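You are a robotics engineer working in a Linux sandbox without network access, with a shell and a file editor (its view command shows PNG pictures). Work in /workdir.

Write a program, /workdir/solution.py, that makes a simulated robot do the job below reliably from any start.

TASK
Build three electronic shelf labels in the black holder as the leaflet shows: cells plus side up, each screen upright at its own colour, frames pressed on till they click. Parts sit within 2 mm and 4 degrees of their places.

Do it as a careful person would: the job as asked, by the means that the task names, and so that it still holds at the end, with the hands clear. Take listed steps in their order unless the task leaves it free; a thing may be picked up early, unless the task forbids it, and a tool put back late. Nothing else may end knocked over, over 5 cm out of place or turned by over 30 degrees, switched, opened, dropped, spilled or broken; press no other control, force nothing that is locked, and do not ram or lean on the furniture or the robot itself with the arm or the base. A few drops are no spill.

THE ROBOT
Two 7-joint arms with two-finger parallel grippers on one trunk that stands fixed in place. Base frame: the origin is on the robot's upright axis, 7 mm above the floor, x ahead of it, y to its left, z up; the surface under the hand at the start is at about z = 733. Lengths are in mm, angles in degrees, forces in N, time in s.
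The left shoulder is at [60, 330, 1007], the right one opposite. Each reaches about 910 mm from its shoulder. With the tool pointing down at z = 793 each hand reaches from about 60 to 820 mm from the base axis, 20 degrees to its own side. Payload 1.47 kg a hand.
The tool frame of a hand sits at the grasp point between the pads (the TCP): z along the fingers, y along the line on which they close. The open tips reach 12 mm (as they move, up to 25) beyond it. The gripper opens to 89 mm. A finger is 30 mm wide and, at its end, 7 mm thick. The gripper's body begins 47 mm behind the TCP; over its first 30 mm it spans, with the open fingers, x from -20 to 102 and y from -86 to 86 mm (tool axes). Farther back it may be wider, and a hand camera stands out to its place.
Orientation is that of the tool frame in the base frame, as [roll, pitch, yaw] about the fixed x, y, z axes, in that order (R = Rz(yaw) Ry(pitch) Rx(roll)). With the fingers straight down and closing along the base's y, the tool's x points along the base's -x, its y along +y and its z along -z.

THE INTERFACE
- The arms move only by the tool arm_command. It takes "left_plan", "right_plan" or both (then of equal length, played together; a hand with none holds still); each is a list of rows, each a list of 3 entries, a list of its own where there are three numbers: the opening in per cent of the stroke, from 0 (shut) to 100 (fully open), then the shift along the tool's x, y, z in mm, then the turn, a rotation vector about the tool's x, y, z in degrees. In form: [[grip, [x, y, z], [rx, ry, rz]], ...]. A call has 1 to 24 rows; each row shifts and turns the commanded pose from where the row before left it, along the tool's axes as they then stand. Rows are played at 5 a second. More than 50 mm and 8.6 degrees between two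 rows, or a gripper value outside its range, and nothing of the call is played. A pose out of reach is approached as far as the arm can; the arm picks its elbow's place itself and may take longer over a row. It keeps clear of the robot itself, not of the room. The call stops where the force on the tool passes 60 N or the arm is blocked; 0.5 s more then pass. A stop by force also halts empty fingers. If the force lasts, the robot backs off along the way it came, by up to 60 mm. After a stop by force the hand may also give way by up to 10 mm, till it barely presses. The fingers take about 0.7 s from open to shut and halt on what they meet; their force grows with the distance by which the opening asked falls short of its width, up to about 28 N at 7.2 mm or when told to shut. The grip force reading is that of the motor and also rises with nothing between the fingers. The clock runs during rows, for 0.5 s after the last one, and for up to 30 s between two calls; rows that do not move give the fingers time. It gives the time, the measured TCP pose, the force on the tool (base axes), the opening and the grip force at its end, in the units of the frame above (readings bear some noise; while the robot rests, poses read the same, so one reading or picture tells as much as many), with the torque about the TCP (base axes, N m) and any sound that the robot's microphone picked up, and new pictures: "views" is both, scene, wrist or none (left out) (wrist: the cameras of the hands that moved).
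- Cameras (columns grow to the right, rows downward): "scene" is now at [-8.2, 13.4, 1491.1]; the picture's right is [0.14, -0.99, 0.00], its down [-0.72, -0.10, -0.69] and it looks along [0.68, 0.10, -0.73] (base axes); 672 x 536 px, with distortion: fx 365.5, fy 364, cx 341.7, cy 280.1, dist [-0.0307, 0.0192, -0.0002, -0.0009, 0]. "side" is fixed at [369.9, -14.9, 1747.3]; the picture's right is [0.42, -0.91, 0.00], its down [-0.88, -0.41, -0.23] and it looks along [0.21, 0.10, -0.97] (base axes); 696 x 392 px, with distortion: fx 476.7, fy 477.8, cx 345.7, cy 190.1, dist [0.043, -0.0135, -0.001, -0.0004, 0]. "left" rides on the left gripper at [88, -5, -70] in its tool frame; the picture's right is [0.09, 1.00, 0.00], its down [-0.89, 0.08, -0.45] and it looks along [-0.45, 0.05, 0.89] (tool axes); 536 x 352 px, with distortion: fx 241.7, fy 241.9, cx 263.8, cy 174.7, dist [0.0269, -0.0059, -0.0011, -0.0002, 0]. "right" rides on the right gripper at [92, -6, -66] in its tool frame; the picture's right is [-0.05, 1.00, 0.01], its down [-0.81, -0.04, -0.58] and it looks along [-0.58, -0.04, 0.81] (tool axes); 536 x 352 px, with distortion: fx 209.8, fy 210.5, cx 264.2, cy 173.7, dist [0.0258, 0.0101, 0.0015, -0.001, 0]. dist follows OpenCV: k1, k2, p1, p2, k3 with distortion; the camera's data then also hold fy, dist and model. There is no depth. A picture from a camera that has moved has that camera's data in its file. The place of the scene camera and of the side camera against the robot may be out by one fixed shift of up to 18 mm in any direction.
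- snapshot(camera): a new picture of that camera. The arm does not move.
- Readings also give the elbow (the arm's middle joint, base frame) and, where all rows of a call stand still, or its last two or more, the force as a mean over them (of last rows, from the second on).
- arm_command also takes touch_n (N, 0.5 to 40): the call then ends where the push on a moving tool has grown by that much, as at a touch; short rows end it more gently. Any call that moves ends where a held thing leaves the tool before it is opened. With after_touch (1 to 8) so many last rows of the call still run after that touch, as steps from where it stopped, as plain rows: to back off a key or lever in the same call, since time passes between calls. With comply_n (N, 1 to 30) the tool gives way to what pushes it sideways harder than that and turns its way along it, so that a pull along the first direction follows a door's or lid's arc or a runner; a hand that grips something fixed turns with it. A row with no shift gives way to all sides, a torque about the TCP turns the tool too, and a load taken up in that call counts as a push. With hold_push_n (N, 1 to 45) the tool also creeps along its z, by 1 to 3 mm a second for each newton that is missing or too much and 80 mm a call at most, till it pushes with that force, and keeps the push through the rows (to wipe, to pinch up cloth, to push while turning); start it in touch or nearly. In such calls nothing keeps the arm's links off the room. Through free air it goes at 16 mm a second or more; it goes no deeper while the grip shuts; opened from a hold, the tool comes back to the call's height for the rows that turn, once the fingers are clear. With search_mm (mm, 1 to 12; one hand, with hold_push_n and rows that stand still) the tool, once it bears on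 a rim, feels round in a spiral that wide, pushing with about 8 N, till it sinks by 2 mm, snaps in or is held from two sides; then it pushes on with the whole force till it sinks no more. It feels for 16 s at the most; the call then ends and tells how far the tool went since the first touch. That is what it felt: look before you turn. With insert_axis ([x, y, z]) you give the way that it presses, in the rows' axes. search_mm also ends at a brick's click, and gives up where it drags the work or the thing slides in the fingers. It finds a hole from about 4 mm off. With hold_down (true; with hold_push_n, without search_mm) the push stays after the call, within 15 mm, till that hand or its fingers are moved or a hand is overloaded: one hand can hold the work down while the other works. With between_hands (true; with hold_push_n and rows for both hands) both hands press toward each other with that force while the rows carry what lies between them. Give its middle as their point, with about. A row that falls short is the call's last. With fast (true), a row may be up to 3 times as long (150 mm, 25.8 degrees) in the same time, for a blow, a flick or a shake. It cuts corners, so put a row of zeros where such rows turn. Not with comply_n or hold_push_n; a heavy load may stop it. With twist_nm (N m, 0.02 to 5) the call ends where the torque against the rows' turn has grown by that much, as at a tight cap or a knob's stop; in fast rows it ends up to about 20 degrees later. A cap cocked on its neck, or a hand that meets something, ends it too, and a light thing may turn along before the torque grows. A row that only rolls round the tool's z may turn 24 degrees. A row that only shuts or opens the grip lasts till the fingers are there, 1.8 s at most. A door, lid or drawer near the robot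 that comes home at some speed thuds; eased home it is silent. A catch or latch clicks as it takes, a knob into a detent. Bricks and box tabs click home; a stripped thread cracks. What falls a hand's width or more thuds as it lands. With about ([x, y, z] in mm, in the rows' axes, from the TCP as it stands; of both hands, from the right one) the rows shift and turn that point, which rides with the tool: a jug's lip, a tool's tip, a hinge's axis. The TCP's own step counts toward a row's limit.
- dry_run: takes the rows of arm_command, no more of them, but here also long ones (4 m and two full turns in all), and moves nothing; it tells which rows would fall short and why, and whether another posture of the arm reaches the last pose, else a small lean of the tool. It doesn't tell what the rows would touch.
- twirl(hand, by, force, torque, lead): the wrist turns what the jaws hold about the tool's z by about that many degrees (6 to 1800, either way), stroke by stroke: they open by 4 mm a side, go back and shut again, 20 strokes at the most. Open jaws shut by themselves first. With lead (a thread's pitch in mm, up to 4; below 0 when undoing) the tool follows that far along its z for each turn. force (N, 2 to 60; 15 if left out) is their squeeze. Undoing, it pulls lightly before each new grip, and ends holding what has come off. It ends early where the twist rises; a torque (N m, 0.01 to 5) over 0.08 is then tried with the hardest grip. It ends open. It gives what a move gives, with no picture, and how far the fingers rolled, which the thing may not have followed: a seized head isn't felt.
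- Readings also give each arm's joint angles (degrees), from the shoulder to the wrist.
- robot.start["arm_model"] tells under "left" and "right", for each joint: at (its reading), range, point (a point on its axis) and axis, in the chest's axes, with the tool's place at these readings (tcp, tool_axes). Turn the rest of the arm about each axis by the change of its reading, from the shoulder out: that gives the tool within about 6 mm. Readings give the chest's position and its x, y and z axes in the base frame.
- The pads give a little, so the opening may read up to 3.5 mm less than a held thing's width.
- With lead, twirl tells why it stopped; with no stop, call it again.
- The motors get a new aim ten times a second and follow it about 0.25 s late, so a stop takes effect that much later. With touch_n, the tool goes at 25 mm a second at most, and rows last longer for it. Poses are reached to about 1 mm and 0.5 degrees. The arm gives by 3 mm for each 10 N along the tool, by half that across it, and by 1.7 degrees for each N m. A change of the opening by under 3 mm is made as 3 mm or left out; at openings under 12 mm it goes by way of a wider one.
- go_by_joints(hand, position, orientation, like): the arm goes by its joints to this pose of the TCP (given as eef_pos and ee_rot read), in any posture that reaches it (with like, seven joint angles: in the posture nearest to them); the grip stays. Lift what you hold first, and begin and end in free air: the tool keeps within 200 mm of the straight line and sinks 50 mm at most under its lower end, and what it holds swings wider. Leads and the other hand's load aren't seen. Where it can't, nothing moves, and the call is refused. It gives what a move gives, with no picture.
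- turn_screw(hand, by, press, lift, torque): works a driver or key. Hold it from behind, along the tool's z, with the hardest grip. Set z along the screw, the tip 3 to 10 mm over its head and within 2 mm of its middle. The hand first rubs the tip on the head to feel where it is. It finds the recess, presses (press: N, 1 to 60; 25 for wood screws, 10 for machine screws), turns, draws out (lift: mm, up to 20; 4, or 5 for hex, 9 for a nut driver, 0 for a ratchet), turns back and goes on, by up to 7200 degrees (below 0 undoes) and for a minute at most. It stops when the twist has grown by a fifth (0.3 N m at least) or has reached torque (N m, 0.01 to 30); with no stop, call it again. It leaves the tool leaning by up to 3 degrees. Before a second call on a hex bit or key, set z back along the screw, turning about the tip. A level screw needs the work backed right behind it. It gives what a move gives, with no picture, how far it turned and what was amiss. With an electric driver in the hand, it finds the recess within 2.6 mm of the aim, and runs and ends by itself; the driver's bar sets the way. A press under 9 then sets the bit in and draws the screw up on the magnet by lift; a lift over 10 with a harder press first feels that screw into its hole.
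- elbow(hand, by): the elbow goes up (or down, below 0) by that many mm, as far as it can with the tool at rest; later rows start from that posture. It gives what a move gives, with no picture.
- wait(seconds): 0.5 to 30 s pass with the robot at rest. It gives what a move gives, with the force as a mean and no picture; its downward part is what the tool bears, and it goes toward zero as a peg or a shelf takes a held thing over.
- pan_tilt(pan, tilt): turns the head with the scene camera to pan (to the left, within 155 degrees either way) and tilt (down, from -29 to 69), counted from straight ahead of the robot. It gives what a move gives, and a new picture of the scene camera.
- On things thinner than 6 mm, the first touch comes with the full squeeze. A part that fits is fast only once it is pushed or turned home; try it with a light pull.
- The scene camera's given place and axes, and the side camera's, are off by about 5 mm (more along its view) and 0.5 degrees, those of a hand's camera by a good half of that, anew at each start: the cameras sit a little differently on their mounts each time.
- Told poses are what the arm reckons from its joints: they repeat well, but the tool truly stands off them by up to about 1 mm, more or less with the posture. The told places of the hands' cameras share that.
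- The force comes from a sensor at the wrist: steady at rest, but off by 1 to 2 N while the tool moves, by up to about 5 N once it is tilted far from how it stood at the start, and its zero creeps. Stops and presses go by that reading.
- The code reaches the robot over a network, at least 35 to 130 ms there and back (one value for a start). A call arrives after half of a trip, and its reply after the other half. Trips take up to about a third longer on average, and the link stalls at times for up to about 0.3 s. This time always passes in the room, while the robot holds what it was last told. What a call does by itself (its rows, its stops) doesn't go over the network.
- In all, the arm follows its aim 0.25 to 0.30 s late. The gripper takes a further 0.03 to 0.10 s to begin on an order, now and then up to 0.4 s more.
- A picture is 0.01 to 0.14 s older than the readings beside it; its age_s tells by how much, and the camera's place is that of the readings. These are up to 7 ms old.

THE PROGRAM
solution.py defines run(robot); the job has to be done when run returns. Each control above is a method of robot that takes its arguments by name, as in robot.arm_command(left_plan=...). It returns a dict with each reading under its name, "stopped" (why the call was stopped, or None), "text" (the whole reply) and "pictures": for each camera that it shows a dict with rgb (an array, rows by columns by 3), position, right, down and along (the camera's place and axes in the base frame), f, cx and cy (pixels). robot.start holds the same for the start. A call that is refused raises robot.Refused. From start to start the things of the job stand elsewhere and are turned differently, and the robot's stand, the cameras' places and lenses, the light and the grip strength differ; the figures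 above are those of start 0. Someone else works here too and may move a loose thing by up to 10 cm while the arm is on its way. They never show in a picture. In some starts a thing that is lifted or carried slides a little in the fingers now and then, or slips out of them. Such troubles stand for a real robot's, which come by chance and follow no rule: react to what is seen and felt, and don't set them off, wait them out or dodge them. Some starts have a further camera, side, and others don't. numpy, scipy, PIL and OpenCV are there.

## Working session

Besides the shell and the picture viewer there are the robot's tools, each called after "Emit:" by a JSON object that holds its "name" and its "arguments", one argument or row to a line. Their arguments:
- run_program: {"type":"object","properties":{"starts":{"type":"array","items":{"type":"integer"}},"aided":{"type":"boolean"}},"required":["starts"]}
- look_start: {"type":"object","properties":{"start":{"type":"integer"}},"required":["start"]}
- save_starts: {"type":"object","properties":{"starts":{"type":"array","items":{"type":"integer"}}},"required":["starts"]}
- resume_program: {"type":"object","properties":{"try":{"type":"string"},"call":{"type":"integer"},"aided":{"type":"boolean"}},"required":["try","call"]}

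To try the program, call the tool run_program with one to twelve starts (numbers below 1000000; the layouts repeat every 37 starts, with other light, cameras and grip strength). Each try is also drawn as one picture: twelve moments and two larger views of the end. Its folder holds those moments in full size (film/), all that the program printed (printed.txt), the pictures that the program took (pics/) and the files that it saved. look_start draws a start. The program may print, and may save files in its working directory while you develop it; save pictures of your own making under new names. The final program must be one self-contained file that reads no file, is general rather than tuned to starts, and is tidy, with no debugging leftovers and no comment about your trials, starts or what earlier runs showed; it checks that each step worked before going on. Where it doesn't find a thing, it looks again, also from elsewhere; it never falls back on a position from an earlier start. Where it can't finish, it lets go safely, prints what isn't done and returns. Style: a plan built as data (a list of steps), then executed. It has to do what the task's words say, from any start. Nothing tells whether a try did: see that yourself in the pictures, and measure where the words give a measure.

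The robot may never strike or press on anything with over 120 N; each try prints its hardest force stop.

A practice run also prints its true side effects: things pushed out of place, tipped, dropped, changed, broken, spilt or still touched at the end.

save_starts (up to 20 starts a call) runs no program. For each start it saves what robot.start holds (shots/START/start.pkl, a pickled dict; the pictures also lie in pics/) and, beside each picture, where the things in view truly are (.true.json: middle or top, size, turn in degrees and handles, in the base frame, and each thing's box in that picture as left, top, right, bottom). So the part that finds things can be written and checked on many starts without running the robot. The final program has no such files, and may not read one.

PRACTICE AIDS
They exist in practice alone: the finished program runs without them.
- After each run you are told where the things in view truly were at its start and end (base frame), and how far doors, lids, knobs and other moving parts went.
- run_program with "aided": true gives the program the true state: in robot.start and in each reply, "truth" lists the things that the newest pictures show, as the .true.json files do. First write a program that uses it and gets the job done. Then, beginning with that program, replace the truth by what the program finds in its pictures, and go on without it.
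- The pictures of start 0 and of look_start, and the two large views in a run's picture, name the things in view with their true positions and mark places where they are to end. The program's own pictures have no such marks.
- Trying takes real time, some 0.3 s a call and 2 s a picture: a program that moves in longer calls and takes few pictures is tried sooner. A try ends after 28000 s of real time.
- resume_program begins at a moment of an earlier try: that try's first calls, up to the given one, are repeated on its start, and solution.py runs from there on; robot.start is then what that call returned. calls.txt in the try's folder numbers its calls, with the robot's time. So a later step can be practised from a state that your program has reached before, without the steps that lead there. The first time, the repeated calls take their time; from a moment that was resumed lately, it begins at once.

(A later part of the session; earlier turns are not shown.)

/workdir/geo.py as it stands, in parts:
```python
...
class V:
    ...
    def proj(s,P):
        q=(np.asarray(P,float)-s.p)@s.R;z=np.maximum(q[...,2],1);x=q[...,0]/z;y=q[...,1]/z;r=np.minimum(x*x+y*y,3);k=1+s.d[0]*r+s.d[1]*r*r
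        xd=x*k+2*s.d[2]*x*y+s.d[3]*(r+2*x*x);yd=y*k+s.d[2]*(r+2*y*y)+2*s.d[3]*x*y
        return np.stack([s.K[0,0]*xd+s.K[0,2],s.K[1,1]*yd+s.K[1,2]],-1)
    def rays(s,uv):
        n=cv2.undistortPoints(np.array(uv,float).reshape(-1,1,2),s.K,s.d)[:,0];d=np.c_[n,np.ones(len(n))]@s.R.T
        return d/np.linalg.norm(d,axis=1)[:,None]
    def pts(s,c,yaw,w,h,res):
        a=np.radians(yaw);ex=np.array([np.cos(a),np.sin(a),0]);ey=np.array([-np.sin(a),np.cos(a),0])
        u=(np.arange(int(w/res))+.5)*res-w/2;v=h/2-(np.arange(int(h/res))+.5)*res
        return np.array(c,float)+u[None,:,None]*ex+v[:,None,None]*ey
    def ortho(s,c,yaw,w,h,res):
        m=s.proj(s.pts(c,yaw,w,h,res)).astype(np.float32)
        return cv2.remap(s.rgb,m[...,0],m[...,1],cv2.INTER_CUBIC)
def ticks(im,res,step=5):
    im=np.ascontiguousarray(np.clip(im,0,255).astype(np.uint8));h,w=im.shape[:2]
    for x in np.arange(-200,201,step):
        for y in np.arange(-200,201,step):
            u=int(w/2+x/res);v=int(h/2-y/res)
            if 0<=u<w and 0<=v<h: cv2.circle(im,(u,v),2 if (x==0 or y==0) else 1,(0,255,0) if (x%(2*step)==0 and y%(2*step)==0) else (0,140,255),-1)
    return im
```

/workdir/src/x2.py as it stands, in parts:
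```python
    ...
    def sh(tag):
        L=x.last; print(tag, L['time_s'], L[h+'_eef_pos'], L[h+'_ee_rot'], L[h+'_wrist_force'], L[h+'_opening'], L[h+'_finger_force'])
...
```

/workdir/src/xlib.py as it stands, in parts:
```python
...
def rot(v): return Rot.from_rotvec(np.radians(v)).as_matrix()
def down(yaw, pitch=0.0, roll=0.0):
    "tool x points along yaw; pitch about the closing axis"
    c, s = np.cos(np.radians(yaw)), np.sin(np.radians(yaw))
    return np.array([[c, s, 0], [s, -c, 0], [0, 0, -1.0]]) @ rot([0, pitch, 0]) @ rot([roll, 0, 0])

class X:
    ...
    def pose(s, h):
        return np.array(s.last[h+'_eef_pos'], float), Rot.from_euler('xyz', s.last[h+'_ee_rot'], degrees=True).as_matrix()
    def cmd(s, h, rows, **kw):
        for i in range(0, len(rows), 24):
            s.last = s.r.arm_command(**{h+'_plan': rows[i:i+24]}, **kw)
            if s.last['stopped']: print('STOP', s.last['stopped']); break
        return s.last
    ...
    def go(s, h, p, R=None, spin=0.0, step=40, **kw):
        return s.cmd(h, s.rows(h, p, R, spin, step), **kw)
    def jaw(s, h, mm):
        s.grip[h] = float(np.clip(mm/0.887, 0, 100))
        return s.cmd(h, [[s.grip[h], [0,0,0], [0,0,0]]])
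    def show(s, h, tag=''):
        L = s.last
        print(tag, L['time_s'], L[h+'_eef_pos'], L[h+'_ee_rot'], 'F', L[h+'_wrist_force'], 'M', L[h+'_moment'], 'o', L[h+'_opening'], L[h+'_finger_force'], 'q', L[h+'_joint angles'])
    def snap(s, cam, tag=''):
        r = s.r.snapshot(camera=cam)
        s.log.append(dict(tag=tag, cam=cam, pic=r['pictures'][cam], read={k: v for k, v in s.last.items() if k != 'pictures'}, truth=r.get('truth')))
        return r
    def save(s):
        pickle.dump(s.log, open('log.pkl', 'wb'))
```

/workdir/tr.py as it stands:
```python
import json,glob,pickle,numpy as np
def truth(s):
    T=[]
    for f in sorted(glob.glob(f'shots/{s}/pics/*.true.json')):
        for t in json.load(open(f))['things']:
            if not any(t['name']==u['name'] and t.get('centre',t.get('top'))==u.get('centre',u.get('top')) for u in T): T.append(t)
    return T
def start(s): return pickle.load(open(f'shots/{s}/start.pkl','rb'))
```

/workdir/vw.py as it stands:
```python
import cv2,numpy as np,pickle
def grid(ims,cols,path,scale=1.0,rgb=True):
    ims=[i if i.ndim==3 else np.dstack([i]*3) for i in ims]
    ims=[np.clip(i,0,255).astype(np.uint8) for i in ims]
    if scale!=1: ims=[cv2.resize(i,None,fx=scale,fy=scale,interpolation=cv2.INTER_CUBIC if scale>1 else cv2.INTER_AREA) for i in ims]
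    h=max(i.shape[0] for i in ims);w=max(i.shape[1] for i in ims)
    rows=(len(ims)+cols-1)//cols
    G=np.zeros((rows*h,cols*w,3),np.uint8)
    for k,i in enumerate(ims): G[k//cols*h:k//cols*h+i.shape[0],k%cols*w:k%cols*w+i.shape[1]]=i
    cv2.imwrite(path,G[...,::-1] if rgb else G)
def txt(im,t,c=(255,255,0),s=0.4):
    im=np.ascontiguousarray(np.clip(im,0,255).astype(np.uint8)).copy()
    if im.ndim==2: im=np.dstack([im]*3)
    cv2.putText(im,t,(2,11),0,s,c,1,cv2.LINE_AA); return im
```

```bash
cd /workdir; head -c 5200 runs/005_start0/printed.txt
```

```text
go 5.4 [519.7, 69.9, 799.1] [179.9, 0.0, -89.8] [-0.2, 0.2, 0.2] 88.7 0.1
zero 6.2 [519.6, 70.2, 799.7] [179.9, -0.1, -89.9] [-0.1, 0.1, 0.1] 88.7 0.1
zero 7.0 [519.6, 70.1, 799.7] [179.9, -0.1, -89.9] [-0.2, 0.1, 0.1] 88.7 0.0
zero 7.8 [519.6, 70.2, 799.6] [179.9, -0.1, -89.9] [-0.2, 0.1, 0.2] 88.7 0.0
fix 8.6 [520.6, 69.9, 799.7] [179.9, -0.1, -89.9] [0.2, -0.1, 0.3] 88.7 0.1
fix 9.4 [520.2, 70.0, 800.8] [-179.6, 0.0, -89.9] [0.2, -0.2, 0.4] 88.7 0.1
fix 10.2 [519.3, 70.0, 799.7] [179.9, -0.1, -90.4] [0.1, 0.2, 0.2] 88.7 0.1
fix 11.0 [520.3, 70.0, 799.8] [179.8, 0.4, -89.9] [0.0, 0.1, 0.5] 88.7 0.1
+.3x 11.8 [520.3, 70.0, 799.8] [179.8, 0.4, -89.9] [0.0, 0.2, 0.5] 88.7 0.1
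+.3x 12.6 [520.4, 68.7, 800.0] [179.8, 0.4, -89.9] [0.1, 0.1, 0.4] 88.7 0.1
+.3x 13.4 [520.4, 68.9, 799.8] [179.8, 0.4, -89.9] [0.0, 0.1, 0.4] 88.7 0.0
+.3x 14.3 [520.4, 68.8, 799.9] [179.8, 0.4, -89.9] [0.0, 0.2, 0.3] 88.7 0.2
+.3x 15.1 [520.4, 68.9, 799.9] [179.8, 0.4, -89.9] [0.0, 0.2, 0.4] 88.7 0.0
+.3x 15.9 [520.7, 68.0, 800.0] [179.8, 0.4, -89.9] [0.0, 0.0, 0.2] 88.7 0.1
-.3x 16.7 [520.7, 68.2, 799.9] [179.8, 0.4, -89.9] [0.0, 0.0, 0.1] 88.7 0.0
-.3x 17.5 [520.5, 68.9, 799.7] [179.8, 0.4, -89.9] [0.0, 0.1, 0.2] 88.7 0.0
-.3x 18.3 [520.5, 68.7, 799.8] [179.8, 0.4, -89.9] [-0.1, 0.0, 0.2] 88.7 0.0
-.3x 19.1 [520.5, 68.7, 799.8] [179.8, 0.4, -89.9] [0.0, 0.0, 0.1] 88.7 0.0
-.3x 19.9 [520.3, 70.0, 799.6] [179.8, 0.4, -89.9] [0.0, 0.1, 0.1] 88.7 0.0
-.3x 20.7 [520.3, 69.9, 799.8] [179.8, 0.4, -89.9] [0.0, 0.0, 0.1] 88.7 0.1
+.3y 21.5 [520.3, 69.9, 799.7] [179.8, 0.4, -89.9] [-0.1, 0.1, 0.1] 88.7 0.0
+.3y 22.5 [520.3, 69.9, 799.7] [179.8, 0.4, -89.9] [-0.1, 0.1, 0.0] 88.7 0.1
+.3y 23.3 [519.3, 69.8, 799.4] [179.8, 0.4, -89.9] [-0.2, -0.2, 0.3] 88.7 0.0
+.3y 24.1 [519.4, 69.8, 799.4] [179.8, 0.4, -89.9] [0.0, -0.2, 0.3] 88.7 0.0
+.3y 24.9 [519.4, 69.8, 799.4] [179.8, 0.4, -89.9] [-0.1, -0.1, 0.3] 88.7 0.0
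-.3y 25.7 [519.4, 69.8, 799.4] [179.8, 0.4, -89.9] [-0.1, -0.2, 0.3] 88.7 0.1
-.3y 26.6 [519.4, 69.8, 799.4] [179.8, 0.4, -89.9] [-0.1, -0.2, 0.3] 88.7 0.1
-.3y 27.4 [519.4, 69.8, 799.4] [179.8, 0.4, -89.9] [0.0, -0.2, 0.3] 88.7 0.0
-.3y 28.2 [520.2, 70.0, 799.5] [179.8, 0.4, -89.9] [0.2, 0.0, 0.3] 88.7 0.0
-.3y 29.0 [520.2, 70.1, 799.5] [179.8, 0.4, -89.9] [0.1, 0.1, 0.3] 88.7 0.0
+2z 29.8 [520.4, 70.0, 797.7] [179.8, 0.4, -89.9] [0.0, 0.2, 0.2] 88.7 0.1
+2z 30.6 [520.3, 70.2, 795.4] [179.8, 0.4, -89.9] [0.1, 0.3, 0.3] 88.7 0.0
+2z 31.4 [520.4, 70.0, 793.4] [179.9, 0.4, -89.9] [0.0, 0.2, 0.1] 88.7 0.1
+2z 32.2 [520.2, 70.0, 791.3] [179.8, 0.4, -89.9] [0.2, 0.2, 0.2] 88.7 0.1
+2z 33.0 [520.3, 69.9, 790.2] [179.8, 0.4, -89.9] [0.0, 0.3, 0.1] 88.7 0.1
wait 36.6 [520.4, 69.9, 790.3] [179.8, 0.4, -89.9] [0.2, 0.3, 0.3] 88.7 0.0
jaw 38.2 [520.1, 70.2, 766.0] [179.9, -0.1, -89.9] [0.1, 0.2, 0.3] 88.7 0.1
STOP stopped in row 11 (left hand): the force on the tool changed by as much as was asked; the commanded pose now lies on the row's line, as far along as the tool got
touch 41.1 [520.7, 70.0, 757.4] [-179.9, -0.1, -89.9] [-0.1, 0.4, 0.2] 88.7 0.1
rest 42.1 [519.9, 69.7, 757.3] [-180.0, -0.1, -89.9] [-0.2, 0.2, 0.1] 88.7 0.1
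jaw 44.0 [519.7, 70.8, 766.4] [-179.9, -0.1, -89.9] [0.1, 0.5, -0.1] 70.1 0.1
STOP stopped in row 16 (left hand): the force on the tool changed by as much as was asked; the commanded pose now lies on the row's line, as far along as the tool got
touch 47.9 [520.8, 70.8, 751.9] [-180.0, -0.1, -89.9] [0.1, 0.1, 0.2] 70.1 0.3
rest 48.9 [520.8, 70.8, 751.9] [-180.0, -0.1, -89.9] [0.1, 0.3, 0.1] 70.1 0.2
jaw 50.7 [519.4, 69.7, 766.5] [-179.9, -0.1, -89.9] [0.1, 0.4, -0.1] 49.9 0.1
STOP stopped in row 12 (left hand): the force on the tool changed by as much as was asked; the commanded pose now lies on the row's line, as far along as the tool got
touch 53.8 [519.5, 69.7, 756.2] [-180.0, -0.1, -89.9] [0.2, 0.4, 0.4] 49.9 0.1
rest 54.9 [519.5, 69.7, 756.2] [-179.9, -0.1, -89.9] [0.1, 0.4, 0.2] 49.9 0.0
jaw 56.7 [520.2, 70.0, 765.5] [180.0, 0.1, -90.1] [-0.2, 0.4, 0.0] 40.0 0.1
STOP stopped in row 11 (left hand): the force on the tool changed by as much as was asked; the commanded pose now lies on the row's line, as far along as the tool got
touch 59.5 [519.8, 69.8, 757.4] [180.0, 0.1, -90.1] [0.0, 0.2, 0.3] 40.0 0.0
rest 60.5 [519.8, 69.7, 757.4] [180.0, 0.1, -90.1] [-0.1, 0.2, 0.3] 40.0 0.1
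jaw 62.5 [520.2, 70.2, 766.0] [-179.9, 0.1, -90.1] [-0.2, 0.2, 0.1] 23.9 0.0
STOP stopped in row 10 (left hand): the force on the tool changed by as much as was asked; the commanded pose now lies on the row's line, as far along as the tool got
touch 65.2 [520.4, 70.4, 758.5] [180.0, 0.1, -90.1] [0.3, 0.4, 0.5] 23.9 0.0
rest 66.2 [520.4, 70.4, 758.5] [-179.9, 0.1, -90.1] [0.2, 0.3, 0.5] 23.9 0.0
jaw 68.0 [519.8, 69.7, 766.1] [-179.9, 0.1, -90.1] [0.1, 0.4, 0.5] 0.0 22.4
STOP stopped in row 10 (left hand): the force on the tool changed by as much as was asked; the commanded pose now lies on the row's line, as far along as the tool got
touch 70.8 [520.0, 69.8, 757.9] [-179.9, 0.1, -90.1] [0.2, 0.2, 0.2] 0.0 22.4
time_s: 70.8
left_eef_pos: [520.0, 69.8, 757.9]
left_ee_rot: [-179.9, 0.1, -90.1]
left_wrist_force: [0.2, 0.2, 0.2]
left_moment: [-0.0
```

```bash
cd /workdir; cat > t3.py <<'E'
from geo import *
from tr import *
out={}
def feat(o):
    o=o.astype(np.float32)+8;l=np.log(o)
    return np.dstack([l[...,0]-l[...,1],(l[...,1]-l[...,2])*.7,l.mean(2)*.5])
for s in range(37):
    d=start(s);T=truth(s);sh=[t for t in T if 'shell' in t['name']][0];sc=sh['size'][0]/74;z=sh['foot_top_z'][0]
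    c=np.mean([t['centre'] for t in T if 'coin' in t['name']],0);best=None
    for cam in ('side','scene','left','right'):
        v=V({'pic':d['pictures'][cam]})
        TT=[t for t in json.load(open(f'shots/{s}/pics/000_{cam}.true.json'))['things'] if ('coin' in t['name'] or 'price' in t['name']) and t['box'][0]>0 and t['box'][1]>0 and t['box'][2]<v.rgb.shape[1]-1 and t['box'][3]<v.rgb.shape[0]-1]
        if len(TT)<2: continue
        off=[]
        for t in TT:
            b=t['box'];r=v.rays([[(b[0]+b[2])/2,(b[1]+b[3])/2]])[0];off.append(np.array(t['centre'])-(v.p+r*(t['centre'][2]-v.p[2])/r[2]))
        v.p=v.p+np.median(off,0)
        t=np.full((int(76/.94*sc/2),int(278/.94*sc/2),3),45,np.uint8);h,w=t.shape[:2];k=sc/.94/2
        for i,col in enumerate(((150,150,150),(150,120,30),(170,60,60))):
            t[h-int(15*k):h-1,int(w/2+((i-1)*90-38)*k):int(w/2+((i-1)*90+38)*k)]=col
        for yaw in range(-140,-55,2):
            a=([c[0],c[1],z+8],yaw,460,300,2);o=v.ortho(*a);m=cv2.matchTemplate(feat(o),feat(t),cv2.TM_CCOEFF_NORMED)
            _,sco,_,loc=cv2.minMaxLoc(m)
            if best is None or sco>best[0]: best=(sco,cam,yaw,v.pts(*a)[loc[1]+int(31*k),loc[0]+w//2])
    sco,cam,yaw,p=best;ex=np.array([np.cos(np.radians(yaw)),np.sin(np.radians(yaw))])
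    bays=[p[:2]+ex*i*96*sc for i in(-1,0,1)]
    dist=lambda q:(int(np.hypot(q[0]-60,q[1]-330)),int(np.hypot(q[0]-60,q[1]+330)))
    out[s]=(p,yaw,sc)
    print(s,round(sco,2),yaw,p[:2].round(),[dist(b) for b in bays],'c',sorted(min(dist(t['centre'])) for t in T if 'coin' in t['name'])[-3:],'s',[dist(t['centre']) for n in ('white','yellow','red') for t in T if n+' price' in t['name']])
pickle.dump(out,open('holders.pkl','wb'))
E
python3 t3.py
```

```text
Traceback (most recent call last):
  File "/workdir/t3.py", line 12, in <module>
    TT=[t for t in json.load(open(f'shots/{s}/pics/000_{cam}.true.json'))['things'] if ('coin' in t['name'] or 'price' in t['name']) and t['box'][0]>0 and t['box'][1]>0 and t['box'][2]<v.rgb.shape[1]-1 and t['box'][3]<v.rgb.shape[0]-1]
                                                                                                                                         ~^^^^^^^
KeyError: 'box'
```

```bash
cd /workdir; sed -i "s/and t\['box'\]\[0\]>0/and 'box' in t and t['box'][0]>0/" t3.py; python3 t3.py
```

```text
0 0.78 -88 [693.  21.] [(666, 769), (704, 724), (751, 687)] c [645, 700, 706] s [(569, 717), (606, 647), (649, 576)]
1 0.72 -94 [654.  -0.] [(642, 739), (679, 678), (728, 628)] c [578, 607, 622] s [(499, 623), (605, 509), (540, 557)]
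2 0.78 -86 [748. 109.] [(692, 866), (722, 815), (764, 774)] c [713, 754, 765] s [(598, 785), (668, 671), (629, 726)]
3 0.7 -98 [740. -77.] [(762, 773), (793, 725), (832, 687)] c [682, 716, 739] s [(649, 704), (745, 608), (697, 657)]
4 0.7 -74 [771.  89.] [(699, 855), (751, 825), (812, 806)] c [677, 724, 769] s [(621, 767), (659, 717), (703, 675)]
5 0.77 -88 [713.  -1.] [(690, 776), (731, 731), (782, 696)] c [595, 601, 651] s [(571, 692), (692, 614), (619, 642)]
6 0.72 -104 [ 734. -162.] [(802, 745), (834, 694), (875, 654)] c [703, 749, 806] s [(798, 559), (717, 677), (747, 609)]
7 0.75 -80 [715.  75.] [(661, 807), (703, 770), (753, 741)] c [667, 726, 784] s [(488, 695), (622, 631), (557, 662)]
8 0.72 -98 [ 661. -169.] [(736, 663), (780, 621), (833, 591)] c [637, 640, 699] s [(635, 612), (743, 506), (685, 544)]
9 0.7 -120 [ 635. -295.] [(826, 632), (849, 575), (881, 529)] c [688, 735, 780] s [(694, 588), (760, 458), (721, 525)]
10 0.74 -102 [ 726. -258.] [(848, 702), (888, 669), (935, 647)] c [707, 758, 811] s [(746, 635), (783, 580), (824, 521)]
11 0.72 -100 [682. -72.] [(706, 734), (740, 673), (786, 623)] c [610, 662, 720] s [(581, 665), (595, 585), (635, 504)]
12 0.7 -104 [ 707. -138.] [(768, 725), (798, 674), (836, 633)] c [605, 655, 712] s [(755, 548), (717, 609), (697, 681)]
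13 0.69 -86 [760.  95.] [(707, 865), (737, 818), (778, 780)] c [677, 718, 774] s [(660, 753), (700, 697), (635, 825)]
14 0.74 -122 [ 558. -455.] [(889, 553), (929, 513), (978, 491)] c [529, 588, 642] s [(835, 414), (774, 441), (902, 402)]
15 0.72 -92 [687. -15.] [(680, 749), (716, 701), (761, 663)] c [655, 694, 756] s [(557, 615), (709, 544), (636, 567)]
16 0.76 -100 [ 636. -137.] [(698, 659), (741, 606), (794, 566)] c [575, 629, 682] s [(567, 518), (636, 465), (705, 433)]
17 0.73 -96 [695. -46.] [(703, 749), (738, 695), (783, 652)] c [634, 678, 690] s [(723, 563), (577, 630), (641, 586)]
18 0.71 -90 [675.   3.] [(658, 747), (696, 699), (744, 660)] c [620, 655, 677] s [(530, 690), (638, 579), (571, 623)]
19 0.74 -98 [758. -14.] [(752, 822), (777, 765), (814, 718)] c [654, 697, 716] s [(585, 735), (615, 660), (650, 595)]
20 0.74 -98 [ 652. -172.] [(730, 653), (776, 612), (828, 582)] c [646, 701, 762] s [(730, 490), (667, 542), (618, 604)]
21 0.74 -86 [759.  -2.] [(728, 815), (773, 771), (829, 740)] c [693, 722, 748] s [(609, 698), (682, 662), (755, 650)]
22 0.67 -104 [657.  14.] [(658, 764), (675, 689), (706, 622)] c [618, 677, 737] s [(494, 726), (543, 563), (508, 644)]
23 0.72 -96 [631. -84.] [(662, 673), (705, 621), (757, 580)] c [621, 623, 681] s [(718, 475), (660, 521), (617, 585)]
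24 0.76 -92 [688.  54.] [(656, 793), (685, 735), (727, 687)] c [613, 656, 667] s [(641, 584), (584, 639), (543, 697)]
25 0.77 -84 [709. -19.] [(686, 758), (736, 719), (796, 692)] c [657, 688, 748] s [(647, 608), (726, 593), (573, 654)]
26 0.72 -98 [ 631. -109.] [(678, 663), (720, 612), (771, 571)] c [547, 574, 625] s [(587, 614), (661, 486), (622, 545)]
27 0.78 -104 [660. -69.] [(693, 717), (720, 654), (758, 599)] c [620, 676, 730] s [(574, 590), (599, 511), (571, 672)]
28 0.73 -88 [680. -36.] [(669, 733), (720, 686), (780, 652)] c [606, 653, 661] s [(553, 584), (636, 554), (724, 547)]
29 0.73 -102 [636. -30.] [(652, 713), (678, 649), (716, 593)] c [610, 624, 663] s [(573, 597), (537, 669), (628, 546)]
30 0.74 -92 [ 714. -101.] [(737, 733), (783, 692), (837, 664)] c [652, 673, 703] s [(751, 548), (669, 667), (707, 603)]
31 0.73 -80 [737.  82.] [(678, 831), (721, 792), (773, 763)] c [682, 740, 799] s [(643, 692), (568, 719), (710, 673)]
32 0.7 -84 [747.  54.] [(700, 829), (740, 786), (789, 754)] c [670, 708, 770] s [(743, 665), (588, 711), (664, 682)]
33 0.77 -120 [ 609. -443.] [(911, 599), (948, 560), (993, 537)] c [596, 617, 645] s [(855, 422), (766, 514), (804, 461)]
34 0.75 -90 [683. -87.] [(698, 711), (749, 668), (810, 638)] c [643, 668, 688] s [(563, 613), (653, 493), (604, 542)]
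35 0.71 -98 [712. -97.] [(743, 742), (779, 692), (824, 653)] c [684, 694, 753] s [(678, 576), (711, 518), (660, 654)]
36 0.76 -78 [714. 195.] [(633, 889), (667, 839), (715, 798)] c [707, 755, 811] s [(515, 825), (547, 765), (595, 720)]
```

```bash
cd /workdir; cat > t4.py <<'E'
from geo import *
from tr import *
H=pickle.load(open('holders.pkl','rb'));ims=[]
for s in range(37):
    d=start(s);p,yaw,sc=H[s];v=V({'pic':d['pictures']['side']});a=np.radians(yaw);R=np.array([[np.cos(a),-np.sin(a),0],[np.sin(a),np.cos(a),0],[0,0,1]])
    o=v.ortho(p+R@[60,-50,0],yaw,860,620,2.6).astype(float);o*=140/np.median(o.reshape(-1,3),0)
    ims.append(txt(o,str(s)))
    T=truth(s)
    for t in T:
        if 'post' in t['name'] or 'header' in t['name']:
            print(s,t['name'],((t['centre']-p)@R).round(),[tuple(((np.array(t['centre'])-u['centre'])@R)[:2].round().astype(int).tolist()) for u in T if u is not t and np.hypot(*(np.array(t['centre'])-u['centre'])[:2])<140])
grid(ims[:36],6,'v/a.png')
for n in ('coin','price','shell','frame'):
    Q=[]
    for s in range(37):
        p,yaw,sc=H[s];a=np.radians(yaw);R=np.array([[np.cos(a),-np.sin(a),0],[np.sin(a),np.cos(a),0],[0,0,1]])
        Q+=[(t['centre']-p)@R for t in truth(s) if n in t['name']]
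    print(n,np.min(Q,0).round(),np.max(Q,0).round())
E
python3 t4.py
```

```text
0 sign post [346. -34.  69.] [(115, 35), (111, -25), (103, -85)]
6 green header board [ 401. -235.   30.] []
8 sign post [302.  -3.  75.] [(102, 52), (98, -13), (90, -70)]
9 sign post [282.  48.  76.] [(50, 106), (71, 56), (98, 0)]
16 sign post [295. -50.  75.] [(91, 44), (79, -15), (65, -77)]
20 sign post [329. -59.  76.] [(92, -11), (95, -71)]
22 sign post [368. -69.  71.] [(83, 25), (101, -29)]
23 sign post [356. -60.  75.] [(81, -34), (70, -93), (93, 83)]
26 sign post [339. -27.  78.] [(75, 55), (97, 11), (131, -32)]
27 sign post [330. -54.  76.] [(107, 54), (98, 1), (94, -54)]
29 sign post [328.  27.  69.] [(96, 35), (82, -22), (81, -74)]
coin [-265. -176.    8.] [294. 111.  11.]
price [-166. -168.    8.] [146. -67.  11.]
shell [-260. -263.   -3.] [ 291. -122.   -1.]
frame [-227. -268.   -5.] [ 302. -107.   -3.]
```

View /workdir/v/a.png

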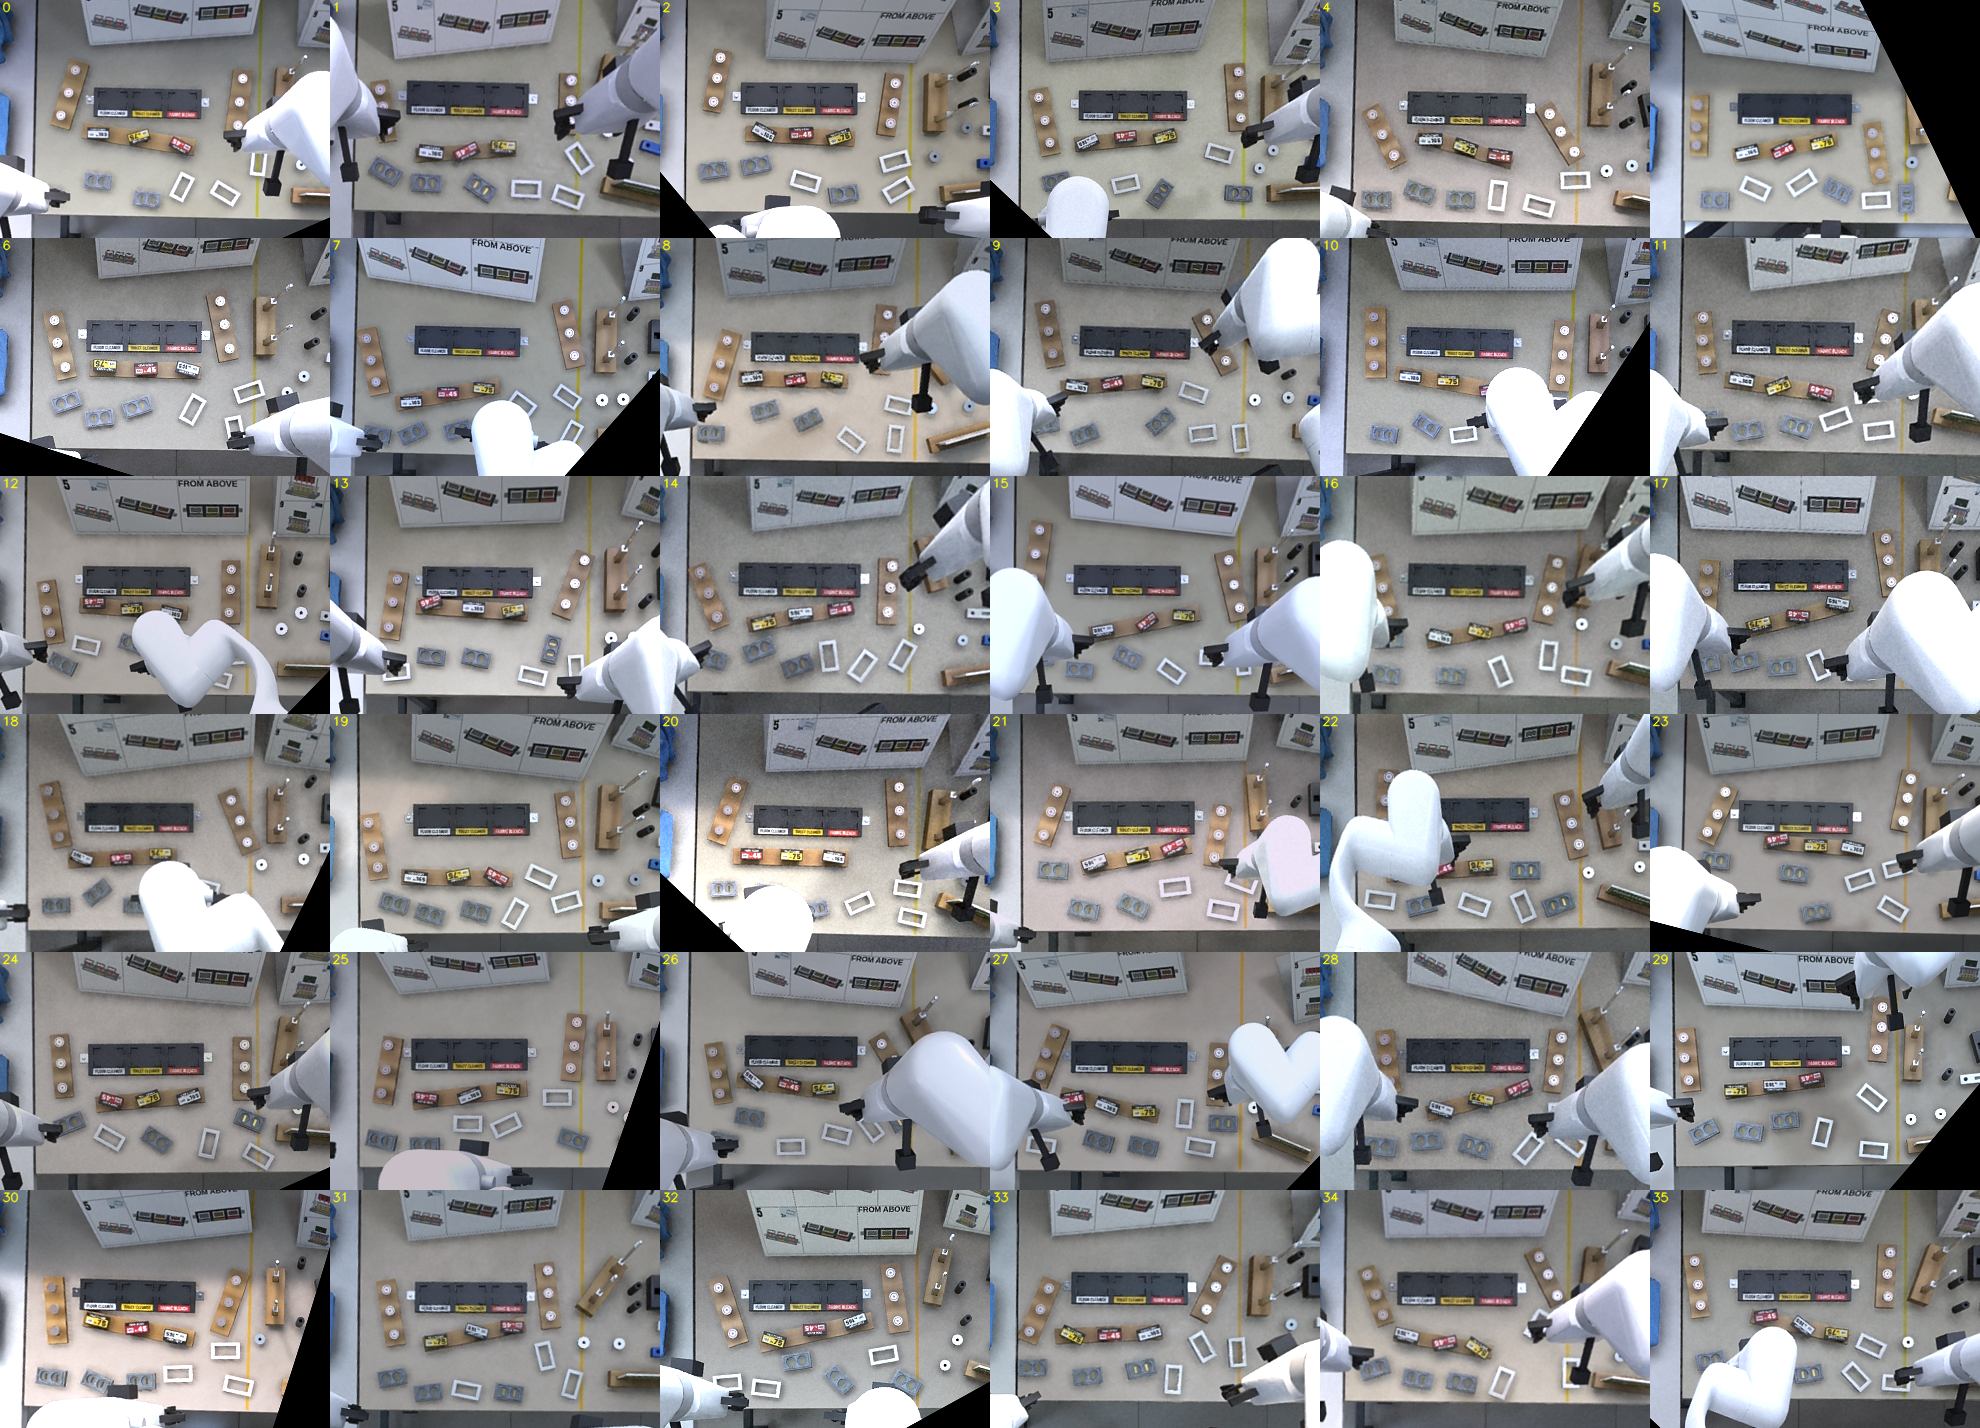

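```bash
cd /workdir; cat > src/x3.py <<'E'
def run(robot):
    x = X(robot); h='left'; rng=np.random.default_rng(1); rec=[]
    Z=[0,0,0]
    try:
        x.go('right', [480,-150,950],down(180))
        x.go(h, [480,40,960], down(90,60), spin=0) if False else None
        x.go(h, [480,90,900], down(270,-100), spin=90)
        for w in (88.7,68,34):
            x.jaw('right',w); x.snap(h,'side')
        x.go('right', [480,-150,950],down(90),spin=-90)
        x.go(h, [480,150,900], down(270,-100))
        for w in (34,68,88.7):
            x.jaw('right',w); x.snap(h,'front')
        x.go('right', [480,-150,950],down(0),spin=-90)
        x.jaw('right',0)
        x.go(h, [480,-110,850], down(270,-110)); x.snap(h,'tip')
        x.go(h, [480,150,900], down(270,-100))
        x.go('right', [400,-420,1000])
        x.go(h, [560,150,860], down(270,-30))
        x.go(h, [700,100,800], down(345,-30), spin=75); x.show(h)
        x.cmd(h,[[100,Z,Z]])
        p,R=x.pose(h); p0,R0=p.copy(),R.copy()
        def step(pn,Rn,tag,**kw):
            nonlocal p,R
            x.cmd(h,[[100,(R.T@(pn-p)).tolist(),Rot.from_matrix(R.T@Rn).as_rotvec(degrees=True).tolist()],[100,Z,Z]],**kw)
            p,R=pn,Rn; rec.append((tag,p,R)+x.pose(h))
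        for i in range(50): step(p0+rng.uniform(-3,3,3),R0,'t')
        for i in range(30): step(p0+rng.uniform(-3,3,3),R0,'touch',touch_n=10)
        for i in range(50): step(p0+rng.uniform(-3,3,3),rot(rng.uniform(-1.5,1.5,3))@R0,'r')
        for i in range(30): step(p0+rng.uniform(-3,3,3),R0,'comply',comply_n=10)
        for i in range(30):
            q=p0+rng.uniform(-3,3,3); step(q+[0,0,6],R0,'up'); step(q,R0,'dn')
    finally:
        x.save(); pickle.dump(rec,open('rec.pkl','wb'))
E
cat src/xlib.py src/x3.py > solution.py
```

```text
(no output)
```

Emit:
{"name": "run_program", "arguments": {
  "starts": [0],
  "aided": true
}}

```text
start 0: the program ran to its end; ended at 256 s after 245 calls; force stops 0; side effects: none; picture: runs/006_start0/film.png
truly, at the start (base frame, mm): label back shell middle [436.0, 273.0, 739.0], turned -94.0 degrees; coin cell middle [639.0, 241.0, 751.0], turned -93.0 degrees; coin cell middle [632.0, -212.0, 751.0], turned 102.0 degrees; white price screen middle [598.0, 144.0, 750.0], turned -89.0 degrees; label back shell middle [476.0, 142.0, 739.0], turned -94.0 degrees; coin cell middle [697.0, 224.0, 751.0], turned -95.0 degrees; coin cell middle [692.0, -214.0, 751.0], turned 70.0 degrees; yellow price screen middle [592.0, 39.0, 750.0], turned 109.0 degrees; label back shell middle [435.0, 13.0, 739.0], turned -95.0 degrees; coin cell middle [756.0, 208.0, 751.0], turned -113.0 degrees; coin cell middle [752.0, -220.0, 751.0], turned 95.0 degrees; red price screen middle [573.0, -68.0, 750.0], turned 64.0 degrees; label front frame middle [469.0, -77.0, 737.0], turned -25.0 degrees; label front frame middle [457.0, -189.0, 737.0], turned -119.0 degrees; label front frame middle [541.0, -272.0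, 737.0], turned -4.0 degrees; sign post middle [671.0, -326.0, 810.0], turned -92.0 degrees
truly, at the end (base frame, mm): label back shell middle [436.0, 273.0, 739.0], turned -94.0 degrees; coin cell middle [639.0, 241.0, 751.0], turned -93.0 degrees; coin cell middle [632.0, -212.0, 751.0], turned 102.0 degrees; white price screen middle [598.0, 144.0, 750.0], turned -89.0 degrees; label back shell middle [476.0, 142.0, 739.0], turned -94.0 degrees; coin cell middle [697.0, 224.0, 751.0], turned -95.0 degrees; coin cell middle [692.0, -214.0, 751.0], turned 70.0 degrees; yellow price screen middle [592.0, 39.0, 750.0], turned 109.0 degrees; label back shell middle [435.0, 13.0, 739.0], turned -95.0 degrees; coin cell middle [756.0, 208.0, 751.0], turned -113.0 degrees; coin cell middle [752.0, -220.0, 751.0], turned 95.0 degrees; red price screen middle [573.0, -68.0, 750.0], turned 64.0 degrees; label front frame middle [469.0, -77.0, 737.0], turned -25.0 degrees; label front frame middle [457.0, -189.0, 737.0], turned -119.0 degrees; label front frame middle [541.0, -272.0, 737.0], turned -4.0 degrees; screen board middle [589.0, 40.0, 740.0], turned -97.0 degrees
 28.5 [629.4, 125.1, 829.8] [179.8, 29.9, -52.4] F [0.5, -0.7, 0.1] M [0.05, 0.06, -0.01] o 88.7 0.1 q [36.2, 78.5, -59.0, 24.1, 38.5, 112.4, -40.2]
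```

```bash
cd /workdir; cat > t5.py <<'E'
from geo import *
np.set_printoptions(precision=2,suppress=True,linewidth=200)
rec=pickle.load(open('runs/006_start0/rec.pkl','rb'))
def per(v,lo,hi):
    q=np.linspace(lo,hi,200);a=np.exp(2j*np.pi*v[:,None]/q).mean(0);i=abs(a).argmax();return (round(float(q[i]),3),round(float(abs(a[i])),2))
for tag in ('t','touch','r','comply','dn'):
    r=[a for a in rec if a[0]==tag];C=np.array([a[1] for a in r]);M=np.array([a[3] for a in r]);R0=rec[0][2]
    print(tag,'err',(M-C).mean(0),(M-C).std(0),'base',[per(M[:,i],.6,1.5) for i in range(3)],'tool',[per((M@R0)[:,i],.6,1.5) for i in range(3)])
    if tag=='r':
        E=np.array([Rot.from_matrix(a[4]@R0.T).as_rotvec(degrees=True) for a in r]);Ec=np.array([Rot.from_matrix(a[2]@R0.T).as_rotvec(degrees=True) for a in r])
        Eu=np.array([Rot.from_matrix(a[4]).as_euler('xyz',degrees=True)%360 for a in r])
        print((E-Ec).std(0),[per(E[:,i],.3,.8) for i in range(3)],[per((E@R0)[:,i],.3,.8) for i in range(3)],[per(Eu[:,i],.3,.8) for i in range(3)])
    if tag in('t','dn'): print(np.sort(M[:,0])); print(np.sort(M[:,1]))
L=pickle.load(open('runs/006_start0/log.pkl','rb'));ims=[]
for l in [L[i] for i in (0,2,3,5,6)]:
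    v=V(l);p=np.array(l['read']['right_eef_pos']);R=Rot.from_euler('xyz',l['read']['right_ee_rot'],degrees=True).as_matrix()
    ex=R[:,1] if l['tag']=='front' else R[:,0];res=.8 if l['tag']!='tip' else .2;c=-80 if l['tag']!='tip' else 0
    u=(np.arange(380)-189.5)*res;P=p+u[None,:,None]*ex+(u[:,None,None]+c)*R[:,2];m=v.proj(P).astype(np.float32)
    ims.append(ticks((cv2.remap(v.rgb,m[...,0],m[...,1],cv2.INTER_CUBIC)/255.)**.6*300,res,20 if res>.5 else 5))
grid(ims,5,'v/a.png')
E
python3 t5.py
```

```text
t err [-3.06  2.1  -0.72] [0.52 0.41 0.34] base [(0.704, 0.2), (1.061, 0.27), (0.731, 0.21)] tool [(0.636, 0.26), (0.844, 0.31), (1.247, 0.4)]
[623.3 624.1 624.1 624.1 624.1 624.3 624.6 624.9 624.9 625.  625.  625.2 625.2 625.4 625.4 625.5 625.7 625.7 625.7 625.9 626.1 626.2 626.3 626.5 626.6 626.8 627.  627.4 627.6 627.7 627.8 627.9 628.
 628.1 628.2 628.3 628.3 628.3 628.4 628.6 628.7 629.  629.1 629.2 629.3 629.5 629.6 629.6 629.8 629.9]
[124.8 125.7 125.8 126.  126.  126.  126.  126.1 126.1 126.1 126.1 126.1 126.2 126.2 126.5 126.5 126.6 126.6 127.  127.  127.1 127.2 127.4 127.7 128.  128.2 128.2 128.6 128.7 128.9 128.9 128.9 129.
 129.1 129.1 129.1 129.2 129.2 129.3 129.4 129.4 129.5 129.6 129.6 129.8 129.8 130.  130.1 130.4 130.4]
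touch err [-3.04  2.32 -0.91] [0.26 0.36 0.28] base [(0.971, 0.32), (0.966, 0.36), (1.057, 0.23)] tool [(0.908, 0.27), (0.74, 0.3), (0.813, 0.4)]
r err [-4.94  1.88 -0.92] [0.83 0.53 0.32] base [(0.668, 0.31), (0.645, 0.24), (0.618, 0.23)] tool [(0.654, 0.26), (0.636, 0.23), (0.785, 0.26)]
[0.14 0.29 0.14] [(0.375, 0.25), (0.8, 0.21), (0.481, 0.44)] [(0.431, 0.27), (0.777, 0.27), (0.398, 0.2)] [(0.3, 0.23), (0.335, 0.26), (0.315, 0.27)]
comply err [-5.19  2.09 -0.73] [0.25 0.34 0.22] base [(1.03, 0.47), (1.292, 0.34), (0.971, 0.43)] tool [(0.609, 0.3), (0.736, 0.28), (0.794, 0.31)]
dn err [-5.28  2.14 -1.  ] [0.29 0.23 0.3 ] base [(0.912, 0.31), (0.849, 0.31), (0.704, 0.18)] tool [(0.6, 0.32), (0.699, 0.27), (1.125, 0.26)]
[621.7 621.8 622.1 622.8 622.8 622.8 622.9 623.2 623.2 623.5 623.6 623.6 623.8 623.9 623.9 624.4 624.4 624.4 624.6 624.7 624.7 624.8 625.1 625.1 626.3 626.6 626.6 627.  627.2 627.4]
[125.5 125.7 125.9 126.6 126.6 126.7 126.8 126.8 126.9 127.  127.1 127.4 127.7 128.4 128.6 128.6 128.6 129.2 129.3 129.4 129.7 129.7 129.9 130.  130.1 130.1 130.2 130.3 130.6 130.8]
```

View /workdir/v/a.png

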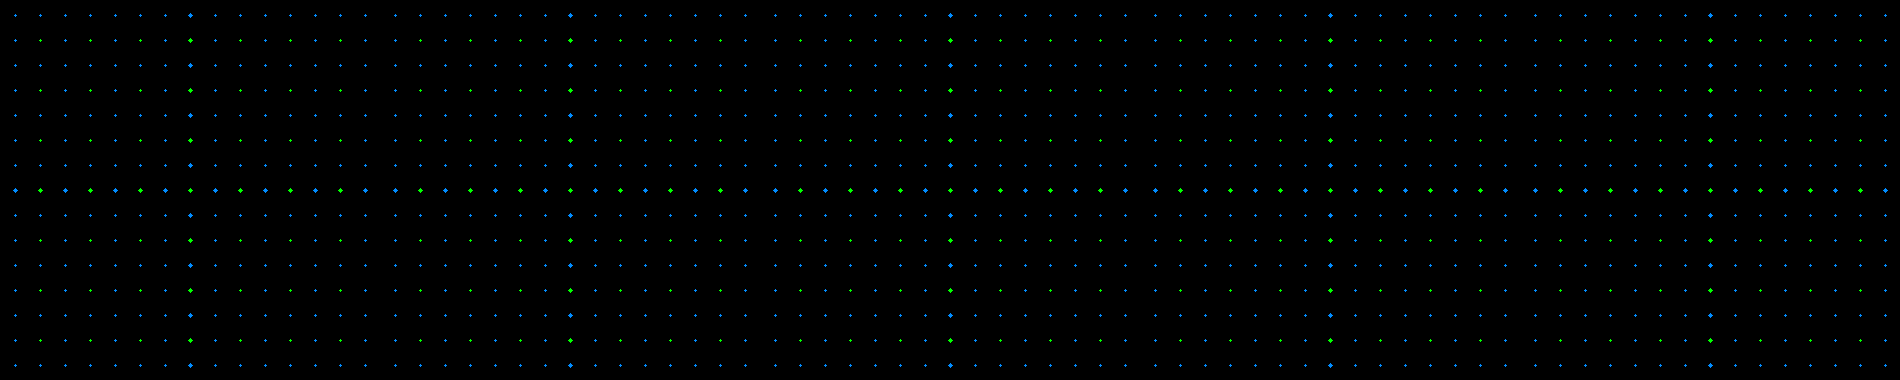

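```bash
cd /workdir; sed -i 's/,-100)/,100)/g; s/,-110))/,110))/; s/,-30)/,30)/g' src/x3.py; cat src/xlib.py src/x3.py > solution.py; sed -i 's/006_/007_/g' t5.py
```

```text
(no output)
```

Emit:
{"name": "run_program", "arguments": {
  "starts": [0],
  "aided": true
}}

```text
start 0: the program ran to its end; ended at 260 s after 245 calls; force stops 0; side effects: none; picture: runs/007_start0/film.png
truly, at the start (base frame, mm): label back shell middle [436.0, 273.0, 739.0], turned -94.0 degrees; coin cell middle [639.0, 241.0, 751.0], turned -93.0 degrees; coin cell middle [632.0, -212.0, 751.0], turned 102.0 degrees; white price screen middle [598.0, 144.0, 750.0], turned -89.0 degrees; label back shell middle [476.0, 142.0, 739.0], turned -94.0 degrees; coin cell middle [697.0, 224.0, 751.0], turned -95.0 degrees; coin cell middle [692.0, -214.0, 751.0], turned 70.0 degrees; yellow price screen middle [592.0, 39.0, 750.0], turned 109.0 degrees; label back shell middle [435.0, 13.0, 739.0], turned -95.0 degrees; coin cell middle [756.0, 208.0, 751.0], turned -113.0 degrees; coin cell middle [752.0, -220.0, 751.0], turned 95.0 degrees; red price screen middle [573.0, -68.0, 750.0], turned 64.0 degrees; label front frame middle [469.0, -77.0, 737.0], turned -25.0 degrees; label front frame middle [457.0, -189.0, 737.0], turned -119.0 degrees; label front frame middle [541.0, -272.0, 737.0], turned -4.0 degrees; sign post middle [671.0, -326.0, 810.0], turned -92.0 degrees
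truly, at the end (base frame, mm): label back shell middle [436.0, 273.0, 739.0], turned -94.0 degrees; coin cell middle [639.0, 241.0, 751.0], turned -93.0 degrees; coin cell middle [632.0, -212.0, 751.0], turned 102.0 degrees; white price screen middle [598.0, 144.0, 750.0], turned -89.0 degrees; label back shell middle [476.0, 136.0, 739.0], turned -96.0 degrees; coin cell middle [697.0, 224.0, 751.0], turned -95.0 degrees; coin cell middle [692.0, -214.0, 751.0], turned 70.0 degrees; yellow price screen middle [592.0, 39.0, 750.0], turned 109.0 degrees; label back shell middle [435.0, 13.0, 739.0], turned -95.0 degrees; coin cell middle [756.0, 208.0, 751.0], turned -113.0 degrees; coin cell middle [752.0, -220.0, 751.0], turned 95.0 degrees; red price screen middle [573.0, -68.0, 750.0], turned 64.0 degrees; label front frame middle [469.0, -77.0, 737.0], turned -25.0 degrees; label front frame middle [457.0, -189.0, 737.0], turned -119.0 degrees; label front frame middle [541.0, -272.0, 737.0], turned -4.0 degrees; cell board middle [697.0, 224.0, 741.0], turned -105.0 degrees
STOP stopped in row 7 (left hand): the arm was blocked (hand on something outside); the commanded pose is now the measured one
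 34.5 [699.8, 99.1, 799.7] [-179.8, -30.2, -15.0] F [-0.3, 0.4, 0.0] M [-0.06, -0.02, -0.01] o 88.7 0.0 q [71.2, 64.5, -63.2, 97.1, 87.6, 37.9, -43.5]
```

```bash
cd /workdir; python3 t5.py
```

```text
t err [-0.11  0.01 -0.12] [0.3  0.3  0.25] base [(0.817, 0.21), (0.645, 0.26), (1.066, 0.27)] tool [(1.088, 0.21), (0.962, 0.17), (0.6, 0.25)]
[697.7 698.2 698.2 698.3 698.3 698.5 698.7 699.  699.1 699.2 699.3 699.3 699.4 699.5 699.7 699.9 700.  700.1 700.1 700.2 700.3 700.6 700.7 700.8 701.  701.1 701.3 701.4 701.6 701.8 701.8 702.  702.3
 702.3 702.5 702.5 702.6 702.7 702.7 703.  703.  703.1 703.4 703.5 703.7 703.8 703.9 704.  704.1 704.2]
[ 96.3  96.5  96.5  97.1  97.2  97.3  97.4  97.5  97.6  97.7  97.7  97.8  97.8  97.8  97.8  97.9  98.   98.1  98.3  98.4  98.7  98.9  99.1  99.1  99.3  99.6  99.7  99.7  99.7  99.8  99.9 100.  100.1
 100.1 100.3 100.4 100.4 100.4 100.4 100.5 100.5 100.7 100.9 101.  101.2 101.3 101.3 101.5 101.5 101.6]
touch err [-0.26  0.06 -0.15] [0.28 0.26 0.34] base [(0.74, 0.38), (1.5, 0.34), (1.102, 0.32)] tool [(0.605, 0.4), (0.944, 0.33), (0.844, 0.31)]
r err [-0.42  0.   -0.17] [0.29 0.3  0.31] base [(1.03, 0.29), (0.609, 0.22), (1.03, 0.27)] tool [(0.681, 0.34), (0.98, 0.23), (0.79, 0.23)]
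[0.14 0.12 0.11] [(0.71, 0.16), (0.3, 0.26), (0.446, 0.34)] [(0.385, 0.28), (0.604, 0.2), (0.471, 0.41)] [(0.37, 0.26), (0.591, 0.21), (0.544, 0.4)]
comply err [-0.25 -0.14 -0.25] [0.28 0.26 0.24] base [(0.65, 0.34), (1.088, 0.39), (0.98, 0.3)] tool [(0.957, 0.21), (0.731, 0.39), (0.79, 0.37)]
dn err [ 0.09  0.08 -0.36] [0.33 0.25 0.26] base [(0.971, 0.29), (0.835, 0.35), (0.894, 0.38)] tool [(1.5, 0.26), (1.034, 0.28), (0.74, 0.27)]
[698.8 698.9 699.2 699.3 699.5 699.6 699.7 699.8 700.  700.3 700.4 700.5 700.5 700.5 700.5 700.6 700.8 700.8 700.9 701.1 701.1 701.2 701.5 701.6 702.5 703.4 703.4 703.8 704.4 704.6]
[ 97.   97.1  97.3  97.8  98.   98.1  98.2  98.2  98.3  98.6  98.8  98.9  99.2  99.4  99.5  99.7  99.7 100.5 100.6 100.7 101.1 101.2 101.2 101.3 101.3 101.4 101.5 101.7 101.9 102.3]
```

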